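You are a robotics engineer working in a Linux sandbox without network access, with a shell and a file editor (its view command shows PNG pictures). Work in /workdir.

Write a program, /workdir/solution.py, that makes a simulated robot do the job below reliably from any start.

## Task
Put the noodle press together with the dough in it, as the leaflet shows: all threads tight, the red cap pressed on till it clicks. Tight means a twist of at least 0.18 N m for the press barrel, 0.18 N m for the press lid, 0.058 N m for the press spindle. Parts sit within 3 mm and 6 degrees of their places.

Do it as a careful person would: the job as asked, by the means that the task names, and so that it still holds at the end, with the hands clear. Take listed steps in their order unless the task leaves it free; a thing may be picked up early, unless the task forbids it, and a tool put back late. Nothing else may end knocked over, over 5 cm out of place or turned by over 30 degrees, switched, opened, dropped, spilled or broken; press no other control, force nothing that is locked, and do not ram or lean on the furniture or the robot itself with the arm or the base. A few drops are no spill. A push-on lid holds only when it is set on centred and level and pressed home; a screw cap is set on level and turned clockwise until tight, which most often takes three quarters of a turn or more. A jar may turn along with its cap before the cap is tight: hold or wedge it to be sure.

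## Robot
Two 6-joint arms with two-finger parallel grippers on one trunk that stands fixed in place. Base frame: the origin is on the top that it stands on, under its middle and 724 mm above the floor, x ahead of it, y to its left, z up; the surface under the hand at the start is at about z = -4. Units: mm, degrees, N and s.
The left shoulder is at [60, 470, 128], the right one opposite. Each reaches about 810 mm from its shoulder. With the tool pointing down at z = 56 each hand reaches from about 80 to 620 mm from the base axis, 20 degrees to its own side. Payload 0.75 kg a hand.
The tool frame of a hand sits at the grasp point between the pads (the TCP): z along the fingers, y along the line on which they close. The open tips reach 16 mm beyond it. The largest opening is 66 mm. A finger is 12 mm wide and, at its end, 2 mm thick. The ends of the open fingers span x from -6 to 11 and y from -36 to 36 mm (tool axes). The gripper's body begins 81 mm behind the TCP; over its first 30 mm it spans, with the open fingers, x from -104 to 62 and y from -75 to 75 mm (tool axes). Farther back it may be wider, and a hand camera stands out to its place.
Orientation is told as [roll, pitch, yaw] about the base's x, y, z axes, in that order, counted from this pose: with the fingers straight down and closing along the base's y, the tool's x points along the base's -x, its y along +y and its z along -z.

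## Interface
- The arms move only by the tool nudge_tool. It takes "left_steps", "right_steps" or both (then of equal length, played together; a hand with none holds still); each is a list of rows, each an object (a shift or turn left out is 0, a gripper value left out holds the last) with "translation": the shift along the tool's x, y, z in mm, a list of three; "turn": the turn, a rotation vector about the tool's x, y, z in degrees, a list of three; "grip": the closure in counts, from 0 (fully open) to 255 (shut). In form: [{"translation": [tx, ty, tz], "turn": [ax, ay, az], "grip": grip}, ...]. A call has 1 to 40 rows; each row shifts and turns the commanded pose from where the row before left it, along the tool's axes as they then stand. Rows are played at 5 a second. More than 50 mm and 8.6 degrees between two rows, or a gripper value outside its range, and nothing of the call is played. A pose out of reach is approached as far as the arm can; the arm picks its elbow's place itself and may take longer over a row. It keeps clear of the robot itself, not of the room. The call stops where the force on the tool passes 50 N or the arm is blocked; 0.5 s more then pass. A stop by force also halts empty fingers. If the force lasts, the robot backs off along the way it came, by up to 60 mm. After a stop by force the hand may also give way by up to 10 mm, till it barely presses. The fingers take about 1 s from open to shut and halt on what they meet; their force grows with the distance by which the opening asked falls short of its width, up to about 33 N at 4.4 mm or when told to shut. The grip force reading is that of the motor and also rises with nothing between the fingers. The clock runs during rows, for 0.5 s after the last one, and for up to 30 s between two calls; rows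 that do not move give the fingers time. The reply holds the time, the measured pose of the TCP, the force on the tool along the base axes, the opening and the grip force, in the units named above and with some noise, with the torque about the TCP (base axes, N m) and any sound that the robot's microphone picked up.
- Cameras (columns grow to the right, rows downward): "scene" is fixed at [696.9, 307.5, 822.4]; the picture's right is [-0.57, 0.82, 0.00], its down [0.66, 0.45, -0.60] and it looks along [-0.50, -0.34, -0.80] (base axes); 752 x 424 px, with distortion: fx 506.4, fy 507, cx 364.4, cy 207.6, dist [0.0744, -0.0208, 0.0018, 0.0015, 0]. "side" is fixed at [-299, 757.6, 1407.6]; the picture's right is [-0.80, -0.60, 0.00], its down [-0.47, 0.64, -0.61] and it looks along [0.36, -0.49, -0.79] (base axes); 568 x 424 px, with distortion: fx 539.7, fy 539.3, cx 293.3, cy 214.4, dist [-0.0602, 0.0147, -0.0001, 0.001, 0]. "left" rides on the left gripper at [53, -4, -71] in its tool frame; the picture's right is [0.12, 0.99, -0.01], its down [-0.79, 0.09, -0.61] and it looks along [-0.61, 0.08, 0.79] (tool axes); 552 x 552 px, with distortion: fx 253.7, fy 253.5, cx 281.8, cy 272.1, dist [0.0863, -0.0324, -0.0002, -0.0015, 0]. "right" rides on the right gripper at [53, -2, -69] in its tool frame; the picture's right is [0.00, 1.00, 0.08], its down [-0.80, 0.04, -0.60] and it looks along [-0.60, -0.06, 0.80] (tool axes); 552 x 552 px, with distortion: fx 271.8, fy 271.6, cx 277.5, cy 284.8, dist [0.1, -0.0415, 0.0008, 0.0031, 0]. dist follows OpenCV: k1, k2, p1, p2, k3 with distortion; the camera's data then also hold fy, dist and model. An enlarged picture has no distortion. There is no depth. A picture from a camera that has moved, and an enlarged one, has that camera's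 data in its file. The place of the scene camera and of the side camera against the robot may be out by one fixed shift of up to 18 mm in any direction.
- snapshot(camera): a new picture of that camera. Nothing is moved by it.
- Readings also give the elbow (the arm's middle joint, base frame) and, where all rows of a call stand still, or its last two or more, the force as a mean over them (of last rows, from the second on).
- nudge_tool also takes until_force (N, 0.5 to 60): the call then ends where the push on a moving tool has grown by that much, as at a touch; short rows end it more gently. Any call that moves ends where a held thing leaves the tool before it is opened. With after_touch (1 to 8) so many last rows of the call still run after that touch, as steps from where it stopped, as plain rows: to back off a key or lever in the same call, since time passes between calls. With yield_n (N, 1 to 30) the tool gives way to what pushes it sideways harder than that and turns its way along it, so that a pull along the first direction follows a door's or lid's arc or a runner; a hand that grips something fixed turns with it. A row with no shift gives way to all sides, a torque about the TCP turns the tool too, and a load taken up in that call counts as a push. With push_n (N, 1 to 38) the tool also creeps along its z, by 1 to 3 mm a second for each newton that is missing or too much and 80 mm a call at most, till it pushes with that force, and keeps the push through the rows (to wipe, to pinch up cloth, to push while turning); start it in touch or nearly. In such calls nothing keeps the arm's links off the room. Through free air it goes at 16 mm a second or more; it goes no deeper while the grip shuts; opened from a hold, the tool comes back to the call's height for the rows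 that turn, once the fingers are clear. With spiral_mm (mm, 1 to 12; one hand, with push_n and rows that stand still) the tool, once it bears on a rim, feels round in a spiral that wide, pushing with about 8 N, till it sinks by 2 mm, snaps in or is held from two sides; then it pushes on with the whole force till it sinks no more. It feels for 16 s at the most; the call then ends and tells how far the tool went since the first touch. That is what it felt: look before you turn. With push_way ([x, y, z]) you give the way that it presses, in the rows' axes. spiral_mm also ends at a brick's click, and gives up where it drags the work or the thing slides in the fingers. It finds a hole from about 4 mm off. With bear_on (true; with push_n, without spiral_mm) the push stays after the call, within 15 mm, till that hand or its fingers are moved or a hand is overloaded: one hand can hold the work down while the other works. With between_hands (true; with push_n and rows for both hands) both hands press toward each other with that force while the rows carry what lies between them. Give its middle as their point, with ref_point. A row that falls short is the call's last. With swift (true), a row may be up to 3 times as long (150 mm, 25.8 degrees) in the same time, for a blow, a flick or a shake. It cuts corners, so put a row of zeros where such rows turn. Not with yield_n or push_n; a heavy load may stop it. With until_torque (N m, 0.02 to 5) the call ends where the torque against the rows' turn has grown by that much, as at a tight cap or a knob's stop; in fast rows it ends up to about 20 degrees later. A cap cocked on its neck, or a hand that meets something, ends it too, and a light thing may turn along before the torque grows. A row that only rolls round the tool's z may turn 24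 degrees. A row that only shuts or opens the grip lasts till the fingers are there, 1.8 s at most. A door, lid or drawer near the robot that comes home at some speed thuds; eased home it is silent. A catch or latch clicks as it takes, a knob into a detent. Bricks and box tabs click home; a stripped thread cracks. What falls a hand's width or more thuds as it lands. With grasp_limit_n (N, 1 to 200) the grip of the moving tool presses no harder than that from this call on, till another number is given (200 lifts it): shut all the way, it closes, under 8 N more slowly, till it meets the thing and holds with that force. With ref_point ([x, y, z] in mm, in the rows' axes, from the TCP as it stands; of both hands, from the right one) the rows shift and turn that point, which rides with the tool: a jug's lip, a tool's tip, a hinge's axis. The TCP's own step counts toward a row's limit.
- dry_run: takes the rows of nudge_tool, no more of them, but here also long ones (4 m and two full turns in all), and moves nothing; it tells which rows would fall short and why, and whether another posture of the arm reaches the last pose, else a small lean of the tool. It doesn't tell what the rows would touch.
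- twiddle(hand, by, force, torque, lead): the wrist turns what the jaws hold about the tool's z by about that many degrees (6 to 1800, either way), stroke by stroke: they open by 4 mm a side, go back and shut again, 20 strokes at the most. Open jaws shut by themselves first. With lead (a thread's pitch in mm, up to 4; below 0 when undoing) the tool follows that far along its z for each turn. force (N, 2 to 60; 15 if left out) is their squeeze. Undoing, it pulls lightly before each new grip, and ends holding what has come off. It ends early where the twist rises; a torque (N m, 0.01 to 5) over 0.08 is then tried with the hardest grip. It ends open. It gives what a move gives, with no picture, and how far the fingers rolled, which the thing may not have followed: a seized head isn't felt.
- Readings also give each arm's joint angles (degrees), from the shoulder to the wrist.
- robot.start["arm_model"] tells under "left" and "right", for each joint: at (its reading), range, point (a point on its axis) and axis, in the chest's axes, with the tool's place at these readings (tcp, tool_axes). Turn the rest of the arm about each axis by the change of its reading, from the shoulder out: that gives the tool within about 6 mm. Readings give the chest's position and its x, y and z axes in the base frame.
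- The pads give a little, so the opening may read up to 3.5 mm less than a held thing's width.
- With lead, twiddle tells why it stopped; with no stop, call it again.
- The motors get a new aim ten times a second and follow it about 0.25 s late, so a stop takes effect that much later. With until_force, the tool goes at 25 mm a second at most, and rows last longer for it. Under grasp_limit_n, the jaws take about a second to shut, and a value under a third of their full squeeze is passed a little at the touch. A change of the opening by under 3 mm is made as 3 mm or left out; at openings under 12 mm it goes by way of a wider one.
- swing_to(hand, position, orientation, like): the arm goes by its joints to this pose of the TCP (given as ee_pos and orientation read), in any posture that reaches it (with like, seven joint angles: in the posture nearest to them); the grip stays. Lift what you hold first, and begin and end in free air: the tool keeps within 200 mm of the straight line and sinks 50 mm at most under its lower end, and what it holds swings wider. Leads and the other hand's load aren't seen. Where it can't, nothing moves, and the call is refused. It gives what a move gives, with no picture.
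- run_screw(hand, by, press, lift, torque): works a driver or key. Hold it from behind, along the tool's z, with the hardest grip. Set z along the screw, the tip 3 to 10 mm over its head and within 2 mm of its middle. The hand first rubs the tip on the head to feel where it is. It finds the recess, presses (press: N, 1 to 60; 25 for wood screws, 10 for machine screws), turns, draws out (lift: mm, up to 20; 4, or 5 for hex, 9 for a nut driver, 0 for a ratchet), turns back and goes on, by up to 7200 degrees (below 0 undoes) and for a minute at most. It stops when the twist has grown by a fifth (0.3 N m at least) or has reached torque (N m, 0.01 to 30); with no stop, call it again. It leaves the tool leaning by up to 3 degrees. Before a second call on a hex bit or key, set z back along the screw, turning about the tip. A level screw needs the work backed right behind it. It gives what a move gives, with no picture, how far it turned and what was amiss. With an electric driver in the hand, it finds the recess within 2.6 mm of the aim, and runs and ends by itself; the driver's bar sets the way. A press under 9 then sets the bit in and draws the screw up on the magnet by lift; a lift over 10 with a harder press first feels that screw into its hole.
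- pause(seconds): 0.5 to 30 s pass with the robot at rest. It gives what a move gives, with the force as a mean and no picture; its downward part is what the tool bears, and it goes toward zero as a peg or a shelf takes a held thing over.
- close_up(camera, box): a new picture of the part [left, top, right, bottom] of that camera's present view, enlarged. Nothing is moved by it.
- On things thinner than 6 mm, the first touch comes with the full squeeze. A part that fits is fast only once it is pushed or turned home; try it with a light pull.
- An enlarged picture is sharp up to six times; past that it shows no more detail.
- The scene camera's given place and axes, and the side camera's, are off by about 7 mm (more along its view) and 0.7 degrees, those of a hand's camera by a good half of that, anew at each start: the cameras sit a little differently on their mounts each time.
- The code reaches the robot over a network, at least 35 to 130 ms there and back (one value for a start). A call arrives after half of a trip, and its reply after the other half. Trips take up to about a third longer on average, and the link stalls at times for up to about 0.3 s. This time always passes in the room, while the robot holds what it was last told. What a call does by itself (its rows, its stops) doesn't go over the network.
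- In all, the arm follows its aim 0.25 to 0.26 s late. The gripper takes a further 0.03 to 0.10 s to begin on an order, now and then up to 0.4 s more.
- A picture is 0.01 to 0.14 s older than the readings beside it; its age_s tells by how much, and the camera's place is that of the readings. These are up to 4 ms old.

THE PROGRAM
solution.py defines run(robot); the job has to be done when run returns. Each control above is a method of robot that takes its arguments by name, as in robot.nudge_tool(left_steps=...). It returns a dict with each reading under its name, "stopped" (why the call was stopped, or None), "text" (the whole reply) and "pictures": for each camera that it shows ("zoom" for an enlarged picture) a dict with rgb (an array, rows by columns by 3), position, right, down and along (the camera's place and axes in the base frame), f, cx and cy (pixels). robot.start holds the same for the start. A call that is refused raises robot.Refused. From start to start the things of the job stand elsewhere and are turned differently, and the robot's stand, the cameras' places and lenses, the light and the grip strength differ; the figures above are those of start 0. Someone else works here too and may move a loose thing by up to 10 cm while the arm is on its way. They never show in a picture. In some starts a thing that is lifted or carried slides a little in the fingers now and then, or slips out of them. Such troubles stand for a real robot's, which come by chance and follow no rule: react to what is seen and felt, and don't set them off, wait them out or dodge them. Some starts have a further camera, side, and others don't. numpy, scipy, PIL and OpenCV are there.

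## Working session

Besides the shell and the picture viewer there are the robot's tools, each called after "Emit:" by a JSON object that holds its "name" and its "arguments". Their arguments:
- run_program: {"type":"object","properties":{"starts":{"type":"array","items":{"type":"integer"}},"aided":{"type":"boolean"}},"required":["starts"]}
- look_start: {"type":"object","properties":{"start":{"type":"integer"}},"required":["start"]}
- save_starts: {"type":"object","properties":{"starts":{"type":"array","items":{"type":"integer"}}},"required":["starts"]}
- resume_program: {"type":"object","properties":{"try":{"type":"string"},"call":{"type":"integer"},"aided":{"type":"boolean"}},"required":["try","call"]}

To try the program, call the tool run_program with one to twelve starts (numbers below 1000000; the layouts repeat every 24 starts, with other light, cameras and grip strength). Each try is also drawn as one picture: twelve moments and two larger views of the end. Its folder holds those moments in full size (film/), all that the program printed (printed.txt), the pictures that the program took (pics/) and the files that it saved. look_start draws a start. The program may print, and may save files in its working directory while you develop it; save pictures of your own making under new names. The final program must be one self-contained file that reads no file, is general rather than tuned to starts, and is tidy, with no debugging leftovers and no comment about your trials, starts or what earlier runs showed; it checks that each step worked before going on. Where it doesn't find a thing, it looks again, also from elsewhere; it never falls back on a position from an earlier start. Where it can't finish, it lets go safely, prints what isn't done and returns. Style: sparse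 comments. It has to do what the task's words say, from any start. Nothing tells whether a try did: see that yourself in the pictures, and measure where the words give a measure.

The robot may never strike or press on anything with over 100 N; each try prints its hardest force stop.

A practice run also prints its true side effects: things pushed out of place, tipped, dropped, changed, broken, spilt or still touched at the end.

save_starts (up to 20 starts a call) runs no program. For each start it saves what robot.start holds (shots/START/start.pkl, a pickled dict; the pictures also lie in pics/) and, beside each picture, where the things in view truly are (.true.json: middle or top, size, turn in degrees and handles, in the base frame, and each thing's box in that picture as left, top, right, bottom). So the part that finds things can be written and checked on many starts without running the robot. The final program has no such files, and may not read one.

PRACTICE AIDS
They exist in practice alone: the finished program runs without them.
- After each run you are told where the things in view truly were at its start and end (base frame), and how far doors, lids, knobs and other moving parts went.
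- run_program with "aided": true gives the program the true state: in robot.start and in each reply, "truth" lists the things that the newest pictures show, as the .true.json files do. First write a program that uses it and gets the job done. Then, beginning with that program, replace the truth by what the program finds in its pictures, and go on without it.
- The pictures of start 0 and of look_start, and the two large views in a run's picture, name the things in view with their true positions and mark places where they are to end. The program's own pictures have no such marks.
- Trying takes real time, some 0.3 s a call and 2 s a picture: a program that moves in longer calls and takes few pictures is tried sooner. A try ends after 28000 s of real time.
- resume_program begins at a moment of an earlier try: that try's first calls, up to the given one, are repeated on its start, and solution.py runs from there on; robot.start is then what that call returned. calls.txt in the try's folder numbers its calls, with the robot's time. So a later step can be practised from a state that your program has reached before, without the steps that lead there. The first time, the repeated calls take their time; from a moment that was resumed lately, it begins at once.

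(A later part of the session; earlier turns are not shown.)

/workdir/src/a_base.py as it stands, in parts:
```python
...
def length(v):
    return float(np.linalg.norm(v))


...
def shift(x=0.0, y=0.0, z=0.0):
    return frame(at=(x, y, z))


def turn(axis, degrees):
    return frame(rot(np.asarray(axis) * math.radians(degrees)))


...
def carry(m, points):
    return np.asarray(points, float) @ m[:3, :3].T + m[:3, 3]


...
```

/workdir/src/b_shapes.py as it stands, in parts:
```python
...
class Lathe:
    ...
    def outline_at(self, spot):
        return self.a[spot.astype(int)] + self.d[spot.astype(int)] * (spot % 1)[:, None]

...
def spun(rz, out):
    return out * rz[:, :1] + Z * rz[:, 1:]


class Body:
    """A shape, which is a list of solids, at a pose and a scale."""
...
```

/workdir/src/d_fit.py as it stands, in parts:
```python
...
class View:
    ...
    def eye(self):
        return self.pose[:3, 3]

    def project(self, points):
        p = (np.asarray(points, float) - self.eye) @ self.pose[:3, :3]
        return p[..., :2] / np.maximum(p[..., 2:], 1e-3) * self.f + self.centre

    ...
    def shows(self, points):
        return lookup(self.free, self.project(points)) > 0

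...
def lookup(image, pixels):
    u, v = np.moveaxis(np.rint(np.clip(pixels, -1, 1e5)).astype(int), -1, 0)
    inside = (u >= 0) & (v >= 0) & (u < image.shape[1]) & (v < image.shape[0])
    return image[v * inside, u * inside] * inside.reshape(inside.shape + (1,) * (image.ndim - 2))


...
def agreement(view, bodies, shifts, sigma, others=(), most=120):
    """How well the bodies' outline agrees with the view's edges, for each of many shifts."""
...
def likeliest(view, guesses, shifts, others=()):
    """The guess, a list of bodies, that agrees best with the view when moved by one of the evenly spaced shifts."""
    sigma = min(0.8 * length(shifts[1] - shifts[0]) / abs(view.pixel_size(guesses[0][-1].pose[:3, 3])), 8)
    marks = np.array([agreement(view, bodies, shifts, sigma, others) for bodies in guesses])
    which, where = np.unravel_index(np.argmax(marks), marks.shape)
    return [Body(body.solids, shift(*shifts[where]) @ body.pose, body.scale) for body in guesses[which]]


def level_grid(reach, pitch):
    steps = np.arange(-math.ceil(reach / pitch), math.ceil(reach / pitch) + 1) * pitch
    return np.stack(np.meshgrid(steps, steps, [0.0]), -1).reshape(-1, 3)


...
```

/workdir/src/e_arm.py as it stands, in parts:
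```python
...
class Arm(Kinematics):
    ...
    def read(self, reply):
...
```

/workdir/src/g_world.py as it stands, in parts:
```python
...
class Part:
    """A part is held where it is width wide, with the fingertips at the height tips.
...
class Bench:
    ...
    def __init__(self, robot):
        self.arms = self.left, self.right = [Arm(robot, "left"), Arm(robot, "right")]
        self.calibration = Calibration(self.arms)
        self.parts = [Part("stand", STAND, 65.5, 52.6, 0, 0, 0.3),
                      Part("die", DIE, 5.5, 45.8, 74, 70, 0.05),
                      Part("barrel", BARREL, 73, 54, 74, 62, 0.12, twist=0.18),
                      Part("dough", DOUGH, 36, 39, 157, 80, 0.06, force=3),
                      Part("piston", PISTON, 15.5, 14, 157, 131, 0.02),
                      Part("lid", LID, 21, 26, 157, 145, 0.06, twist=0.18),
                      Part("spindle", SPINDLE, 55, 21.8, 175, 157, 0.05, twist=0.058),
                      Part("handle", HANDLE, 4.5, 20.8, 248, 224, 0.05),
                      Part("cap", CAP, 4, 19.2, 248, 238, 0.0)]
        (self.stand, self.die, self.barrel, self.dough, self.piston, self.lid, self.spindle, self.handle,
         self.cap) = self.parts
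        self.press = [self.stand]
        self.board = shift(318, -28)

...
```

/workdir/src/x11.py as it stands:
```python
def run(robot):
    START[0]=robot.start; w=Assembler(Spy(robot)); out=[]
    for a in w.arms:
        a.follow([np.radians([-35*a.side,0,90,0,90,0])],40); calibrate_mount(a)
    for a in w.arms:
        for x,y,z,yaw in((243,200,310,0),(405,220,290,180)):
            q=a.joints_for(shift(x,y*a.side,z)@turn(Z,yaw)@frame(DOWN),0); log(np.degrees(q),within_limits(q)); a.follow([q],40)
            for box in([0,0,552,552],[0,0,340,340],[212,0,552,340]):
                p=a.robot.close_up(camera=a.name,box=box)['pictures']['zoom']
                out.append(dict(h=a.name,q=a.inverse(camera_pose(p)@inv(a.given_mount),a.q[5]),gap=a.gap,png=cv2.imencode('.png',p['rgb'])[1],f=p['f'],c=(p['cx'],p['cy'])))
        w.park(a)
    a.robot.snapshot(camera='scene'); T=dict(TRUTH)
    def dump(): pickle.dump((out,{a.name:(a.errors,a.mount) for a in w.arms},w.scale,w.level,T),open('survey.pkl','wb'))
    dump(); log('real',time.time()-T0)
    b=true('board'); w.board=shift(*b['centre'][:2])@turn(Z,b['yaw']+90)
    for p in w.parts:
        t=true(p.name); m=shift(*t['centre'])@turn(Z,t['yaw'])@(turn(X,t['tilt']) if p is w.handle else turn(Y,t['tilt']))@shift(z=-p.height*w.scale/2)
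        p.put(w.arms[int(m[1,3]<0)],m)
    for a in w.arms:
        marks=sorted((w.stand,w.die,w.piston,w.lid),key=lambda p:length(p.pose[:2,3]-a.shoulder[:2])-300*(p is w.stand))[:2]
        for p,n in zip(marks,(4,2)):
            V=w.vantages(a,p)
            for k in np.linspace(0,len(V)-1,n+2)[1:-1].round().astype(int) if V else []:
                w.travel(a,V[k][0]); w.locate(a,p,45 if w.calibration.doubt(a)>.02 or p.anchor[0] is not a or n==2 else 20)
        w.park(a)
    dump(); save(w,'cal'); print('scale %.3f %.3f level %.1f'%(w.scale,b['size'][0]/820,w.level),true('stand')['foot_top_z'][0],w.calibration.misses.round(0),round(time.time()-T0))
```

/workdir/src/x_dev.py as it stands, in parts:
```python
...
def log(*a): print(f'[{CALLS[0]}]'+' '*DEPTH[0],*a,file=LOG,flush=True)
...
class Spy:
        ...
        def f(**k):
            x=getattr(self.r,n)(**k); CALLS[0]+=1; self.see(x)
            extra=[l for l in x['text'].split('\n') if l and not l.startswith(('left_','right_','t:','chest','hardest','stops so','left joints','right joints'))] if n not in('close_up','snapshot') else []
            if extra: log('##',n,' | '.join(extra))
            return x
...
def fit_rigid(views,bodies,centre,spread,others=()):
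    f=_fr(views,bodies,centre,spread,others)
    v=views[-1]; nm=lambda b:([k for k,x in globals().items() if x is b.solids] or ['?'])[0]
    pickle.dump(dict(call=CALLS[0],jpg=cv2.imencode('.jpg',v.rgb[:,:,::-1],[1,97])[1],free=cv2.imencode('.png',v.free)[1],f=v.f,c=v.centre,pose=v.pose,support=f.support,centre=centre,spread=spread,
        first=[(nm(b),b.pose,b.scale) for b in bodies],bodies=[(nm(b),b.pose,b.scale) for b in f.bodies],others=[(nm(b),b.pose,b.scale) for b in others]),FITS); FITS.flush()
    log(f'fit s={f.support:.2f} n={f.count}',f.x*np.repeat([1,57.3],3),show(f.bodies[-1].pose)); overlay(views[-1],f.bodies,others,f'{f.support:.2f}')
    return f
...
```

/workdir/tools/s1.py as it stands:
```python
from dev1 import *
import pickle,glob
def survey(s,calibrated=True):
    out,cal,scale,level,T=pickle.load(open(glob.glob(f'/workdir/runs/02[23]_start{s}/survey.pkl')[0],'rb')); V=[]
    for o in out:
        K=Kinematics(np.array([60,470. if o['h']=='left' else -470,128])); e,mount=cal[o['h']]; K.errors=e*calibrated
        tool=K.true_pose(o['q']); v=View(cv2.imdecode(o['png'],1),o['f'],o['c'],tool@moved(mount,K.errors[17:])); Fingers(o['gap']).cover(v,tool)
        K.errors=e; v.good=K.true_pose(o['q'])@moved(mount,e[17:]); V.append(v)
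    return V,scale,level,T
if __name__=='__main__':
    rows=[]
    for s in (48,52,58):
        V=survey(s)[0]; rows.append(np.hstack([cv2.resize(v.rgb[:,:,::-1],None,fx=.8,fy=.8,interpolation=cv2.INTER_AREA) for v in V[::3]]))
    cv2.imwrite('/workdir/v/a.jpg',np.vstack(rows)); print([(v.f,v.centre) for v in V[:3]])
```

View /workdir/v/a.jpg

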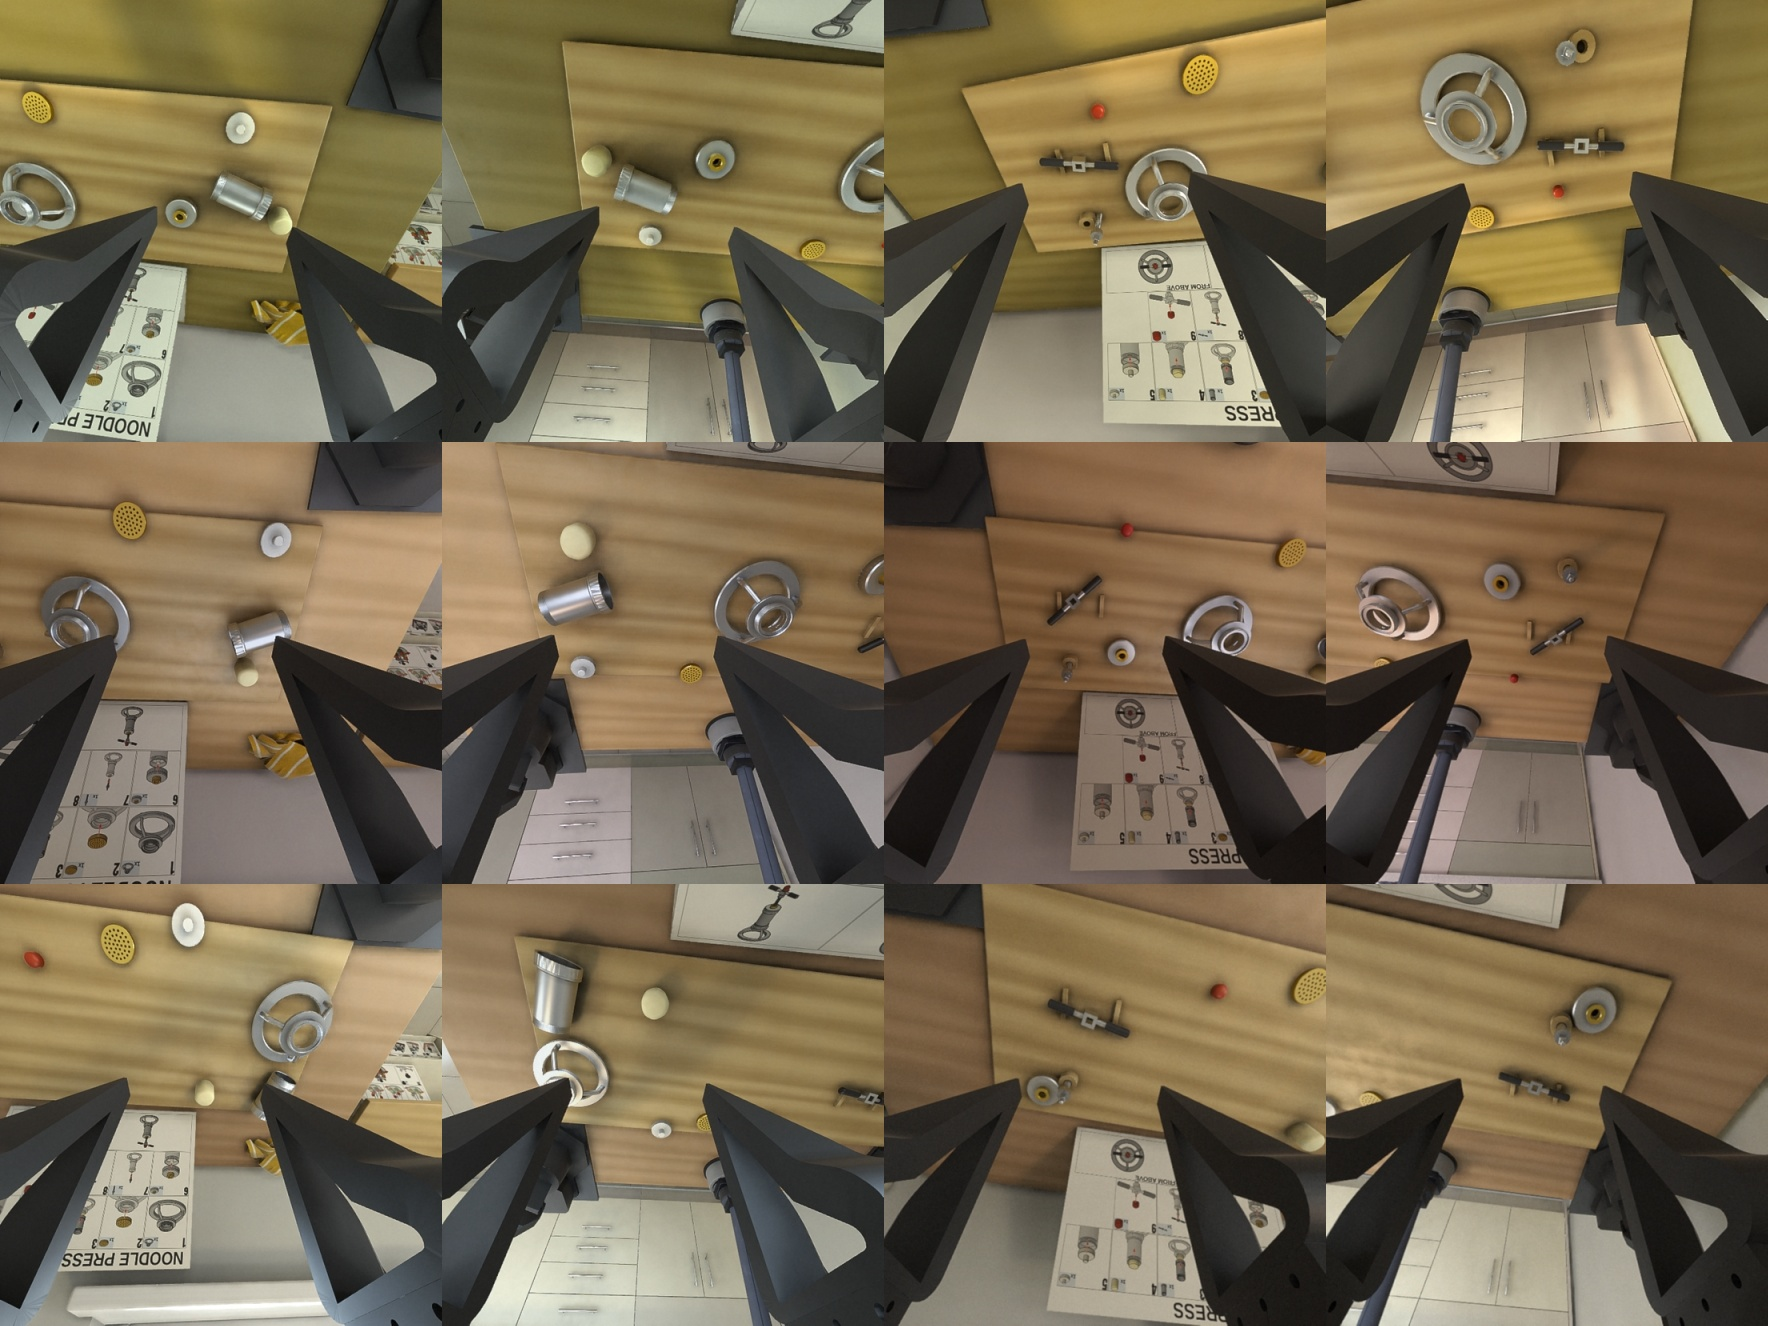

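```bash
cd /workdir/tools && cat > s2.py <<'E'
from s1 import *
class W(Bench):
    def __init__(s): pass
import types
def parts():
    src=open('/workdir/src/g_world.py').read(); a=src.index('[Part("stand"'); return eval(src[a:src.index(')]\n',a)+2])
def truepose(T,p,scale,level):
    t=[t for n,t in T.items() if p.name in n][0]; z0=[t for n,t in T.items() if 'stand' in n][0]['foot_top_z'][0]
    return shift(*t['centre'])@shift(z=level-z0)@turn(Z,t['yaw'])@(turn(X,t['tilt']) if p.name=='handle' else turn(Y,t['tilt']))@shift(z=-p.height*scale/2)
def skin(solids,count=48):
    rows=[(s,i) for s in solids for i in range(len(s.a))]
    area=np.cumsum([length(s.d[i])*(s.a[i,0]+s.d[i,0]/2) for s,i in rows])
    u=np.interp((np.arange(count)+.5)/count*area[-1],np.r_[0,area],np.arange(len(rows)+1))
    return np.array([carry(rows[int(x)][0].place,spun(rows[int(x)][0].outline_at(np.array([rows[int(x)][1]+x%1])),turn(Z,137.5*k)[None,:3,0])[0]) for k,x in enumerate(u)])
if __name__=='__main__':
    P=parts(); R={p.name:[] for p in P}
    for s in range(48,63):
        V,scale,level,T=survey(s)
        for v in V[::3]:
            L=np.log(v.rgb.astype(np.float32)+10); C=np.dstack([L[...,0]-L[...,1],L[...,2]-L[...,1],L[...,1]])
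            g=level_grid(1,.05)*[80,330,0]+[320,0,level]; wood=np.median(lookup(C,v.project(g[v.shows(g)])),0)
            for p in P:
                m=truepose(T,p,scale,level)
                if v.shows(carry(m,p.cloud)).mean()<.9 or length(m[:2,3]-v.eye[:2])>330: continue
                b=likeliest(v,[[Body(p.solids,m,scale)]],level_grid(21,1.5)); f=fit_rigid([v],b,b[0].pose,[1,1,.5,.005,.005,.02])
                c=lookup(C,v.project(carry(f.bodies[0].pose,skin(p.solids)*scale)))
                R[p.name].append([*(np.mean(c,0)-wood),*c.std(0),f.support,agreement(v,f.bodies,np.zeros((1,3)),1.)[0],agreement(v,f.bodies,np.zeros((1,3)),2.)[0]])
    np.set_printoptions(precision=2,suppress=True,linewidth=200)
    for n,r in R.items(): print(f'{n:8s}',len(r),np.mean(r,0),np.std(r,0)[:3],np.percentile(r,10,0)[6:])
E
time python s2.py
```

```text
stand    21 [-0.13  0.25 -0.05  0.06  0.09  0.32  0.68  0.71  0.7 ] [0.03 0.05 0.13] [0.65 0.66 0.66]
die      31 [ 0.03 -0.43 -0.    0.05  0.25  0.29  0.84  0.8   0.78] [0.03 0.13 0.11] [0.8  0.72 0.7 ]
barrel   20 [-0.12  0.25  0.02  0.07  0.12  0.41  0.7   0.51  0.4 ] [0.03 0.07 0.14] [0.59 0.42 0.3 ]
dough    27 [-0.09  0.07  0.22  0.04  0.06  0.25  0.86  0.76  0.71] [0.03 0.05 0.12] [0.75 0.62 0.52]
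piston   30 [-0.15  0.3   0.35  0.03  0.05  0.19  0.73  0.71  0.67] [0.03 0.07 0.08] [0.65 0.64 0.59]
lid      25 [-0.08  0.08 -0.11  0.1   0.32  0.37  0.7   0.77  0.76] [0.02 0.05 0.13] [0.65 0.7  0.72]
spindle  29 [-0.08  0.17 -0.28  0.06  0.11  0.22  0.65  0.32  0.23] [0.05 0.09 0.09] [0.6  0.27 0.14]
handle   30 [-0.09  0.2  -0.61  0.06  0.11  0.41  0.8   0.5   0.4 ] [0.02 0.06 0.1 ] [0.74 0.43 0.34]
cap      30 [ 0.61  0.03 -0.7   0.21  0.14  0.28  0.81  0.75  0.66] [0.07 0.19 0.1 ] [0.72 0.62 0.5 ]
real	0m13.795s
user	0m13.498s
sys	0m0.420s
```

```bash
cd /workdir && cat build.sh && wc -l src/*.py tools/*.py && cat src/a_base.py src/b_shapes.py src/c_parts.py
```

```text
#!/bin/bash
# build.sh [experiment] : with an argument, appends the dev instrumentation and the experiment
cd /workdir; if [ -n "$1" ]; then cat src/[a-w]_*.py src/x_dev.py src/$1.py > solution.py; else cat src/[a-w]_*.py > solution.py; fi; python -c "compile(open('solution.py').read(),'s','exec')"
    76 src/a_base.py
   147 src/b_shapes.py
    24 src/c_parts.py
   181 src/d_fit.py
   228 src/e_arm.py
    92 src/f_calib.py
   167 src/g_world.py
    97 src/h_sight.py
    94 src/i_hands.py
   114 src/j_press.py
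    44 src/x0.py
    44 src/x1.py
    20 src/x10.py
    26 src/x11.py
    21 src/x2.py
    57 src/x3.py
    24 src/x4.py
    17 src/x5.py
    28 src/x6.py
    19 src/x7.py
    30 src/x8.py
    20 src/x9.py
   103 src/x_dev.py
    10 tools/dev0.py
    84 tools/dev1.py
    41 tools/kin0.py
    11 tools/m1.py
    15 tools/m10.py
    79 tools/m2.py
    30 tools/m3.py
     8 tools/m4.py
    29 tools/m5.py
    25 tools/m6.py
    27 tools/m7.py
    13 tools/m8.py
    19 tools/m9.py
    15 tools/mont.py
    17 tools/plot.py
    14 tools/s1.py
    29 tools/s2.py
    14 tools/t1.py
    18 tools/t2.py
    13 tools/t3.py
    21 tools/t4.py
    30 tools/t5.py
     7 tools/truth.py
  2242 total
import math

import cv2
import numpy as np
from scipy.spatial.transform import Rotation

X, Y, Z = np.eye(3)
DOWN = np.diag([-1.0, 1.0, -1.0])


# ---------------------------------------------------------------- frames

def unit(v):
    return v / np.maximum(np.linalg.norm(v, axis=-1, keepdims=True), 1e-12)


def length(v):
    return float(np.linalg.norm(v))


def rot(vector):
    return cv2.Rodrigues(np.asarray(vector, float))[0]


def rotvec(matrix):
    return Rotation.from_matrix(matrix[:3, :3]).as_rotvec()


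def frame(axes=None, at=(0, 0, 0)):
    m = np.eye(4)
    if axes is not None:
        m[:3, :3] = axes[:3, :3]
    m[:3, 3] = at
    return m


def shift(x=0.0, y=0.0, z=0.0):
    return frame(at=(x, y, z))


def turn(axis, degrees):
    return frame(rot(np.asarray(axis) * math.radians(degrees)))


def inv(m):
    return frame(m[:3, :3].T, -m[:3, :3].T @ m[:3, 3])


def carry(m, points):
    return np.asarray(points, float) @ m[:3, :3].T + m[:3, 3]


def moved(m, twist):
    """The frame shifted by twist[:3] and turned about its own origin by twist[3:]."""
    return frame(rot(twist[3:6]) @ m[:3, :3], m[:3, 3] + twist[:3])


def difference(a, b):
    return np.r_[a[:3, 3] - b[:3, 3], rotvec(a[:3, :3] @ b[:3, :3].T)]


def angle_between(a, b):
    return math.degrees(math.atan2(length(np.cross(a, b)), float(np.dot(a, b))))


def heading(v):
    return math.degrees(math.atan2(v[1], v[0]))


def wrapped(degrees, period=360.0):
    return (degrees + period / 2) % period - period / 2


def swing(a, b):
    """The least rotation that takes direction a to direction b."""
    return turn(unit(np.cross(a, b)), angle_between(a, b))


# ---------------------------------------------------------------- shapes

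class Lathe:
    """A solid of revolution, given to within rough mm by an anticlockwise outline of (radius, height)."""

    def __init__(self, outline, place=None, smooth=(), rough=0.1):
        self.a, self.rough = np.array(outline, float), rough
        self.d = np.roll(self.a, -1, axis=0) - self.a
        self.normal = unit(self.d[:, ::-1] * [1, -1])
        self.corner_normal = unit(self.normal + np.roll(self.normal, 1, axis=0))
        self.creases = [i for i, (r, _) in enumerate(self.a) if r > 0 and i not in smooth]
        self.place = np.eye(4) if place is None else place

    def edges(self, eye, step):
        """Points, tangents, outward normals and outline positions of creases and silhouettes."""
        spot, phi, normal, upright = [], [], [], []
        far, toward = math.hypot(eye[0], eye[1]), math.atan2(eye[1], eye[0])
        for i, (r, z) in enumerate(self.a):
            count = int(np.clip(2 * math.pi * r / step, 12, 120)) if r > 0 else 0
            ring = (np.arange(count) + 0.37 * i) * 2 * math.pi / max(count, 1)
            if i not in self.creases:
                facing = np.c_[far * np.cos(ring - toward) - r, 0 * ring + eye[2] - z] @ self.normal[[i - 1, i]].T
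                ring = ring[facing.prod(axis=1) < 0]
            spot += [i] * len(ring)
            phi += list(ring)
            normal += [self.corner_normal[i]] * len(ring)
            upright += [False] * len(ring)
        for i, (a, d, n) in enumerate(zip(self.a, self.d, self.normal)):
            reach = n[0] * a[0] + n[1] * (a[1] - eye[2])
            if n[0] > 0.05 and abs(reach) < n[0] * far:
                count = max(1, round(length(d) / step))
                for side in (-1, 1):
                    spot += list(i + (np.arange(count) + 0.5) / count)
                    phi += [toward + side * math.acos(reach / (n[0] * far))] * count
                    normal += [n] * count
                    upright += [True] * count
        spot, phi = np.array(spot, float), np.array(phi)
        out = np.c_[np.cos(phi), np.sin(phi), 0 * phi]
        along = spun(unit(self.d[spot.astype(int)]), out)
        tangents = np.where(np.array(upright)[:, None], along, np.cross(Z, out))
        return spun(self.outline_at(spot), out), tangents, spun(np.array(normal), out), spot

    def outline_at(self, spot):
        return self.a[spot.astype(int)] + self.d[spot.astype(int)] * (spot % 1)[:, None]

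    def on_outline(self, r, z):
        r, z = r - self.a[:, 0], z - self.a[:, 1]
        along = (r * self.d[:, 0] + z * self.d[:, 1]) / (self.d ** 2).sum(1)
        return (along >= 0) & (along <= 1) & (abs(r * self.normal[:, 0] + z * self.normal[:, 1]) < 0.01)

    def hides(self, points, eye):
        (x, y, z), (dx, dy, dz) = points.T[:, :, None], (eye - points).T[:, :, None]
        nr, nz = self.normal.T
        rest = (self.normal * self.a).sum(1) - nz * z
        a = nr ** 2 * (dx * dx + dy * dy) - (nz * dz) ** 2 + 1e-9
        b = nr ** 2 * (x * dx + y * dy) + rest * nz * dz
        root = np.sqrt(np.maximum(b * b - a * (nr ** 2 * (x * x + y * y) - rest ** 2), 0))
        t = np.array([-b - root, -b + root]) / a
        hit = (t > 0) & (t < 1) & self.on_outline(np.hypot(x + t * dx, y + t * dy), z + t * dz)
        return hit.any(axis=(0, 2))


class Square(Lathe):
    """Like a Lathe, but of square section; the outline gives half the width."""

    FACES = np.array([X, Y, -X, -Y])

    def edges(self, eye, step):
        rows = []
        for out in self.FACES:
            side = np.cross(Z, out)
            for i in self.creases:
                (r, z), (nr, nz) = self.a[i], self.corner_normal[i]
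                for u in np.linspace(-0.8, 0.8, max(3, round(2 * r / step))):
                    rows.append((r * (out + u * side) + z * Z, side, nr * out + nz * Z, i))
            for i, (a, d, n) in enumerate(zip(self.a, self.d, self.normal)):
                if a[0] > 0 and abs(n[0]) > 0.9:
                    for u in np.linspace(0.1, 0.9, max(3, round(length(d) / step))):
                        r, z = a + u * d
                        rows.append((r * (out + side) + z * Z, Z, n[0] * (out + side), i + u))
        return tuple(np.array(column, float) for column in zip(*rows))

    def hides(self, points, eye):
        (x, y, z), (dx, dy, dz) = points.T[:, :, None], (eye - points).T[:, :, None]
        nr, nz = self.normal.T
        r, dr = np.array([x, y, -x, -y]), np.array([dx, dy, -dx, -dy])
        t = ((self.normal * self.a).sum(1) - nr * r - nz * z) / (nr * dr + nz * dz + 1e-9)
        wide = np.maximum(abs(x + t * dx), abs(y + t * dy))
        return ((t > 0) & (t < 1) & self.on_outline(wide, z + t * dz)).any(axis=(0, 2))


class Fingers:
    """The outline of both fingers as the hand's own camera sees it, in the tool frame."""

    CORNERS = np.array([[16.27, 18.98, -24], [8.49, 1.68, 15.09], [8.56, 0.01, 15.04],
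                        [-1.19, -0.11, 14.79], [-22.61, 5.85, -44]])
    place, rough = np.eye(4), 0.1

    def __init__(self, gap):
        self.sides = [(self.CORNERS + Y * gap / 2) * [1, side, 1] for side in (-1, 1)]

    def edges(self, eye, step):
        rows = [(a + u * (b - a), unit(b - a), Z, 0)
                for side in self.sides for a, b, count in zip(side, side[1:], (24, 2, 12, 24))
                for u in np.linspace(0, 1, count + 2)[1:-1]]
        return tuple(np.array(column, float) for column in zip(*rows))

    def hides(self, points, eye):
        return np.zeros(len(points), bool)

    def cover(self, view, tool):
        for side in self.sides:
            p = view.project(carry(tool, side))
            p[[0, 4]] = p[[1, 3]] + 12000 * unit(p[[0, 4]] - p[[1, 3]])
            cv2.fillPoly(view.free, [np.int32(p)], 0)
            cv2.polylines(view.free, [np.int32(p)], False, 0, 7)


def spun(rz, out):
    return out * rz[:, :1] + Z * rz[:, 1:]


class Body:
    """A shape, which is a list of solids, at a pose and a scale."""

    def __init__(self, solids, pose, scale):
        self.solids, self.pose, self.scale = solids, pose, scale

    def local(self, solid, points):
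        return carry(inv(solid.place), carry(inv(self.pose), points) / self.scale)

    def hides(self, points, eye):
        return np.any([s.hides(self.local(s, points), self.local(s, eye)) for s in self.solids], axis=0)

    def edges(self, eye, step):
        """Points and tangents of the edges that can be seen from eye."""
        found = []
        for k, solid in enumerate(self.solids):
            points, tangents, normals, spot = solid.edges(self.local(solid, eye), step)
            axes = (self.pose @ solid.place)[:3, :3].T
            points = carry(self.pose, carry(solid.place, points) * self.scale)
            found.append((points, tangents @ axes, normals @ axes, spot + 100 * k))
        points, tangents, normals, spot = map(np.concatenate, zip(*found))
        seen = ~self.hides(points + 0.08 * normals, eye)
        return points[seen], tangents[seen], spot[seen]


# ---------------------------------------------------------------- the press's shapes, at full scale

STAND = [Lathe([(54, 0), (70, 0), (72, 3.3), (72, 10), (70.05, 13.1), (53.95, 13.1), (51.95, 10.4), (51.95, 3.3)],
               smooth=(0, 1)),
         Lathe([(19, 54.3), (35.9, 54.3), (35.9, 62), (26.3, 62), (26.3, 72), (25.2, 74), (23.7, 72.7), (23.7, 70),
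                (19, 70)], smooth=(4, 7))]
DIE = [Lathe([(0, 0), (22, 0), (22.9, 0.9), (22.9, 9.1), (22.05, 10), (0, 10)], smooth=(1,))]
BARREL = [Lathe([(28.1, 0), (30.5, 0), (30.5, 15), (28.5, 17.1), (27, 17.1), (27, 82.8), (26.9, 94.3), (26.1, 95),
                 (24.7, 95), (23.6, 94), (23.6, 12.1), (27.1, 12.1), (27.1, 1)])]
DOUGH = [Lathe([(0, 0), (13.5, 0.1), (17.5, 2.1), (19.4, 6.2), (19.7, 25), (19.5, 43.5), (17.7, 47.8), (14, 49.9),
                (0, 50)], smooth=range(9), rough=0.9)]
PISTON = [Lathe([(0, 0), (21.9, 0), (22.9, 1), (22.9, 10.9), (21.9, 12), (7, 12), (7, 24.9), (6, 26), (0, 26)],
                smooth=(1,))]
LID = [Lathe([(27.2, 0), (31, 0), (31, 15.9), (29, 18), (13, 18), (12.9, 29.9), (7.8, 30), (6.5, 28.8), (6.5, 12),
              (27.2, 12)], smooth=(8,))]
SPINDLE = [Lathe([(0, 0), (5.4, 0), (6, 0.6), (6, 55), (10.72, 55), (10.72, 67.1), (0, 67.1)], smooth=(1,)),
           Lathe([(0, 80.6), (2.96, 80.6), (2.96, 90.2), (2, 91.3), (0, 91.3)], smooth=(1,)),
           Square([(0, 67.25), (4.27, 67.25), (4.27, 80.45), (0, 80.45)])]
HANDLE = [Square([(5.35, -7), (10.4, -7), (10.4, 7), (5.35, 7)], shift(z=7))] + [
    Lathe([(0, 10.4), (4.1, 10.4), (4.1, 26), (6.7, 26), (6.7, 64), (4.8, 66), (0, 66)], shift(z=7) @ turn(Y, way))
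    for way in (90, -90)]
CAP = [Lathe([(0, 0), (9.85, 0), (9.85, 10.7), (6.5, 14.6), (3.5, 15.8), (0, 16)], smooth=(3, 4), rough=0.2)]
```

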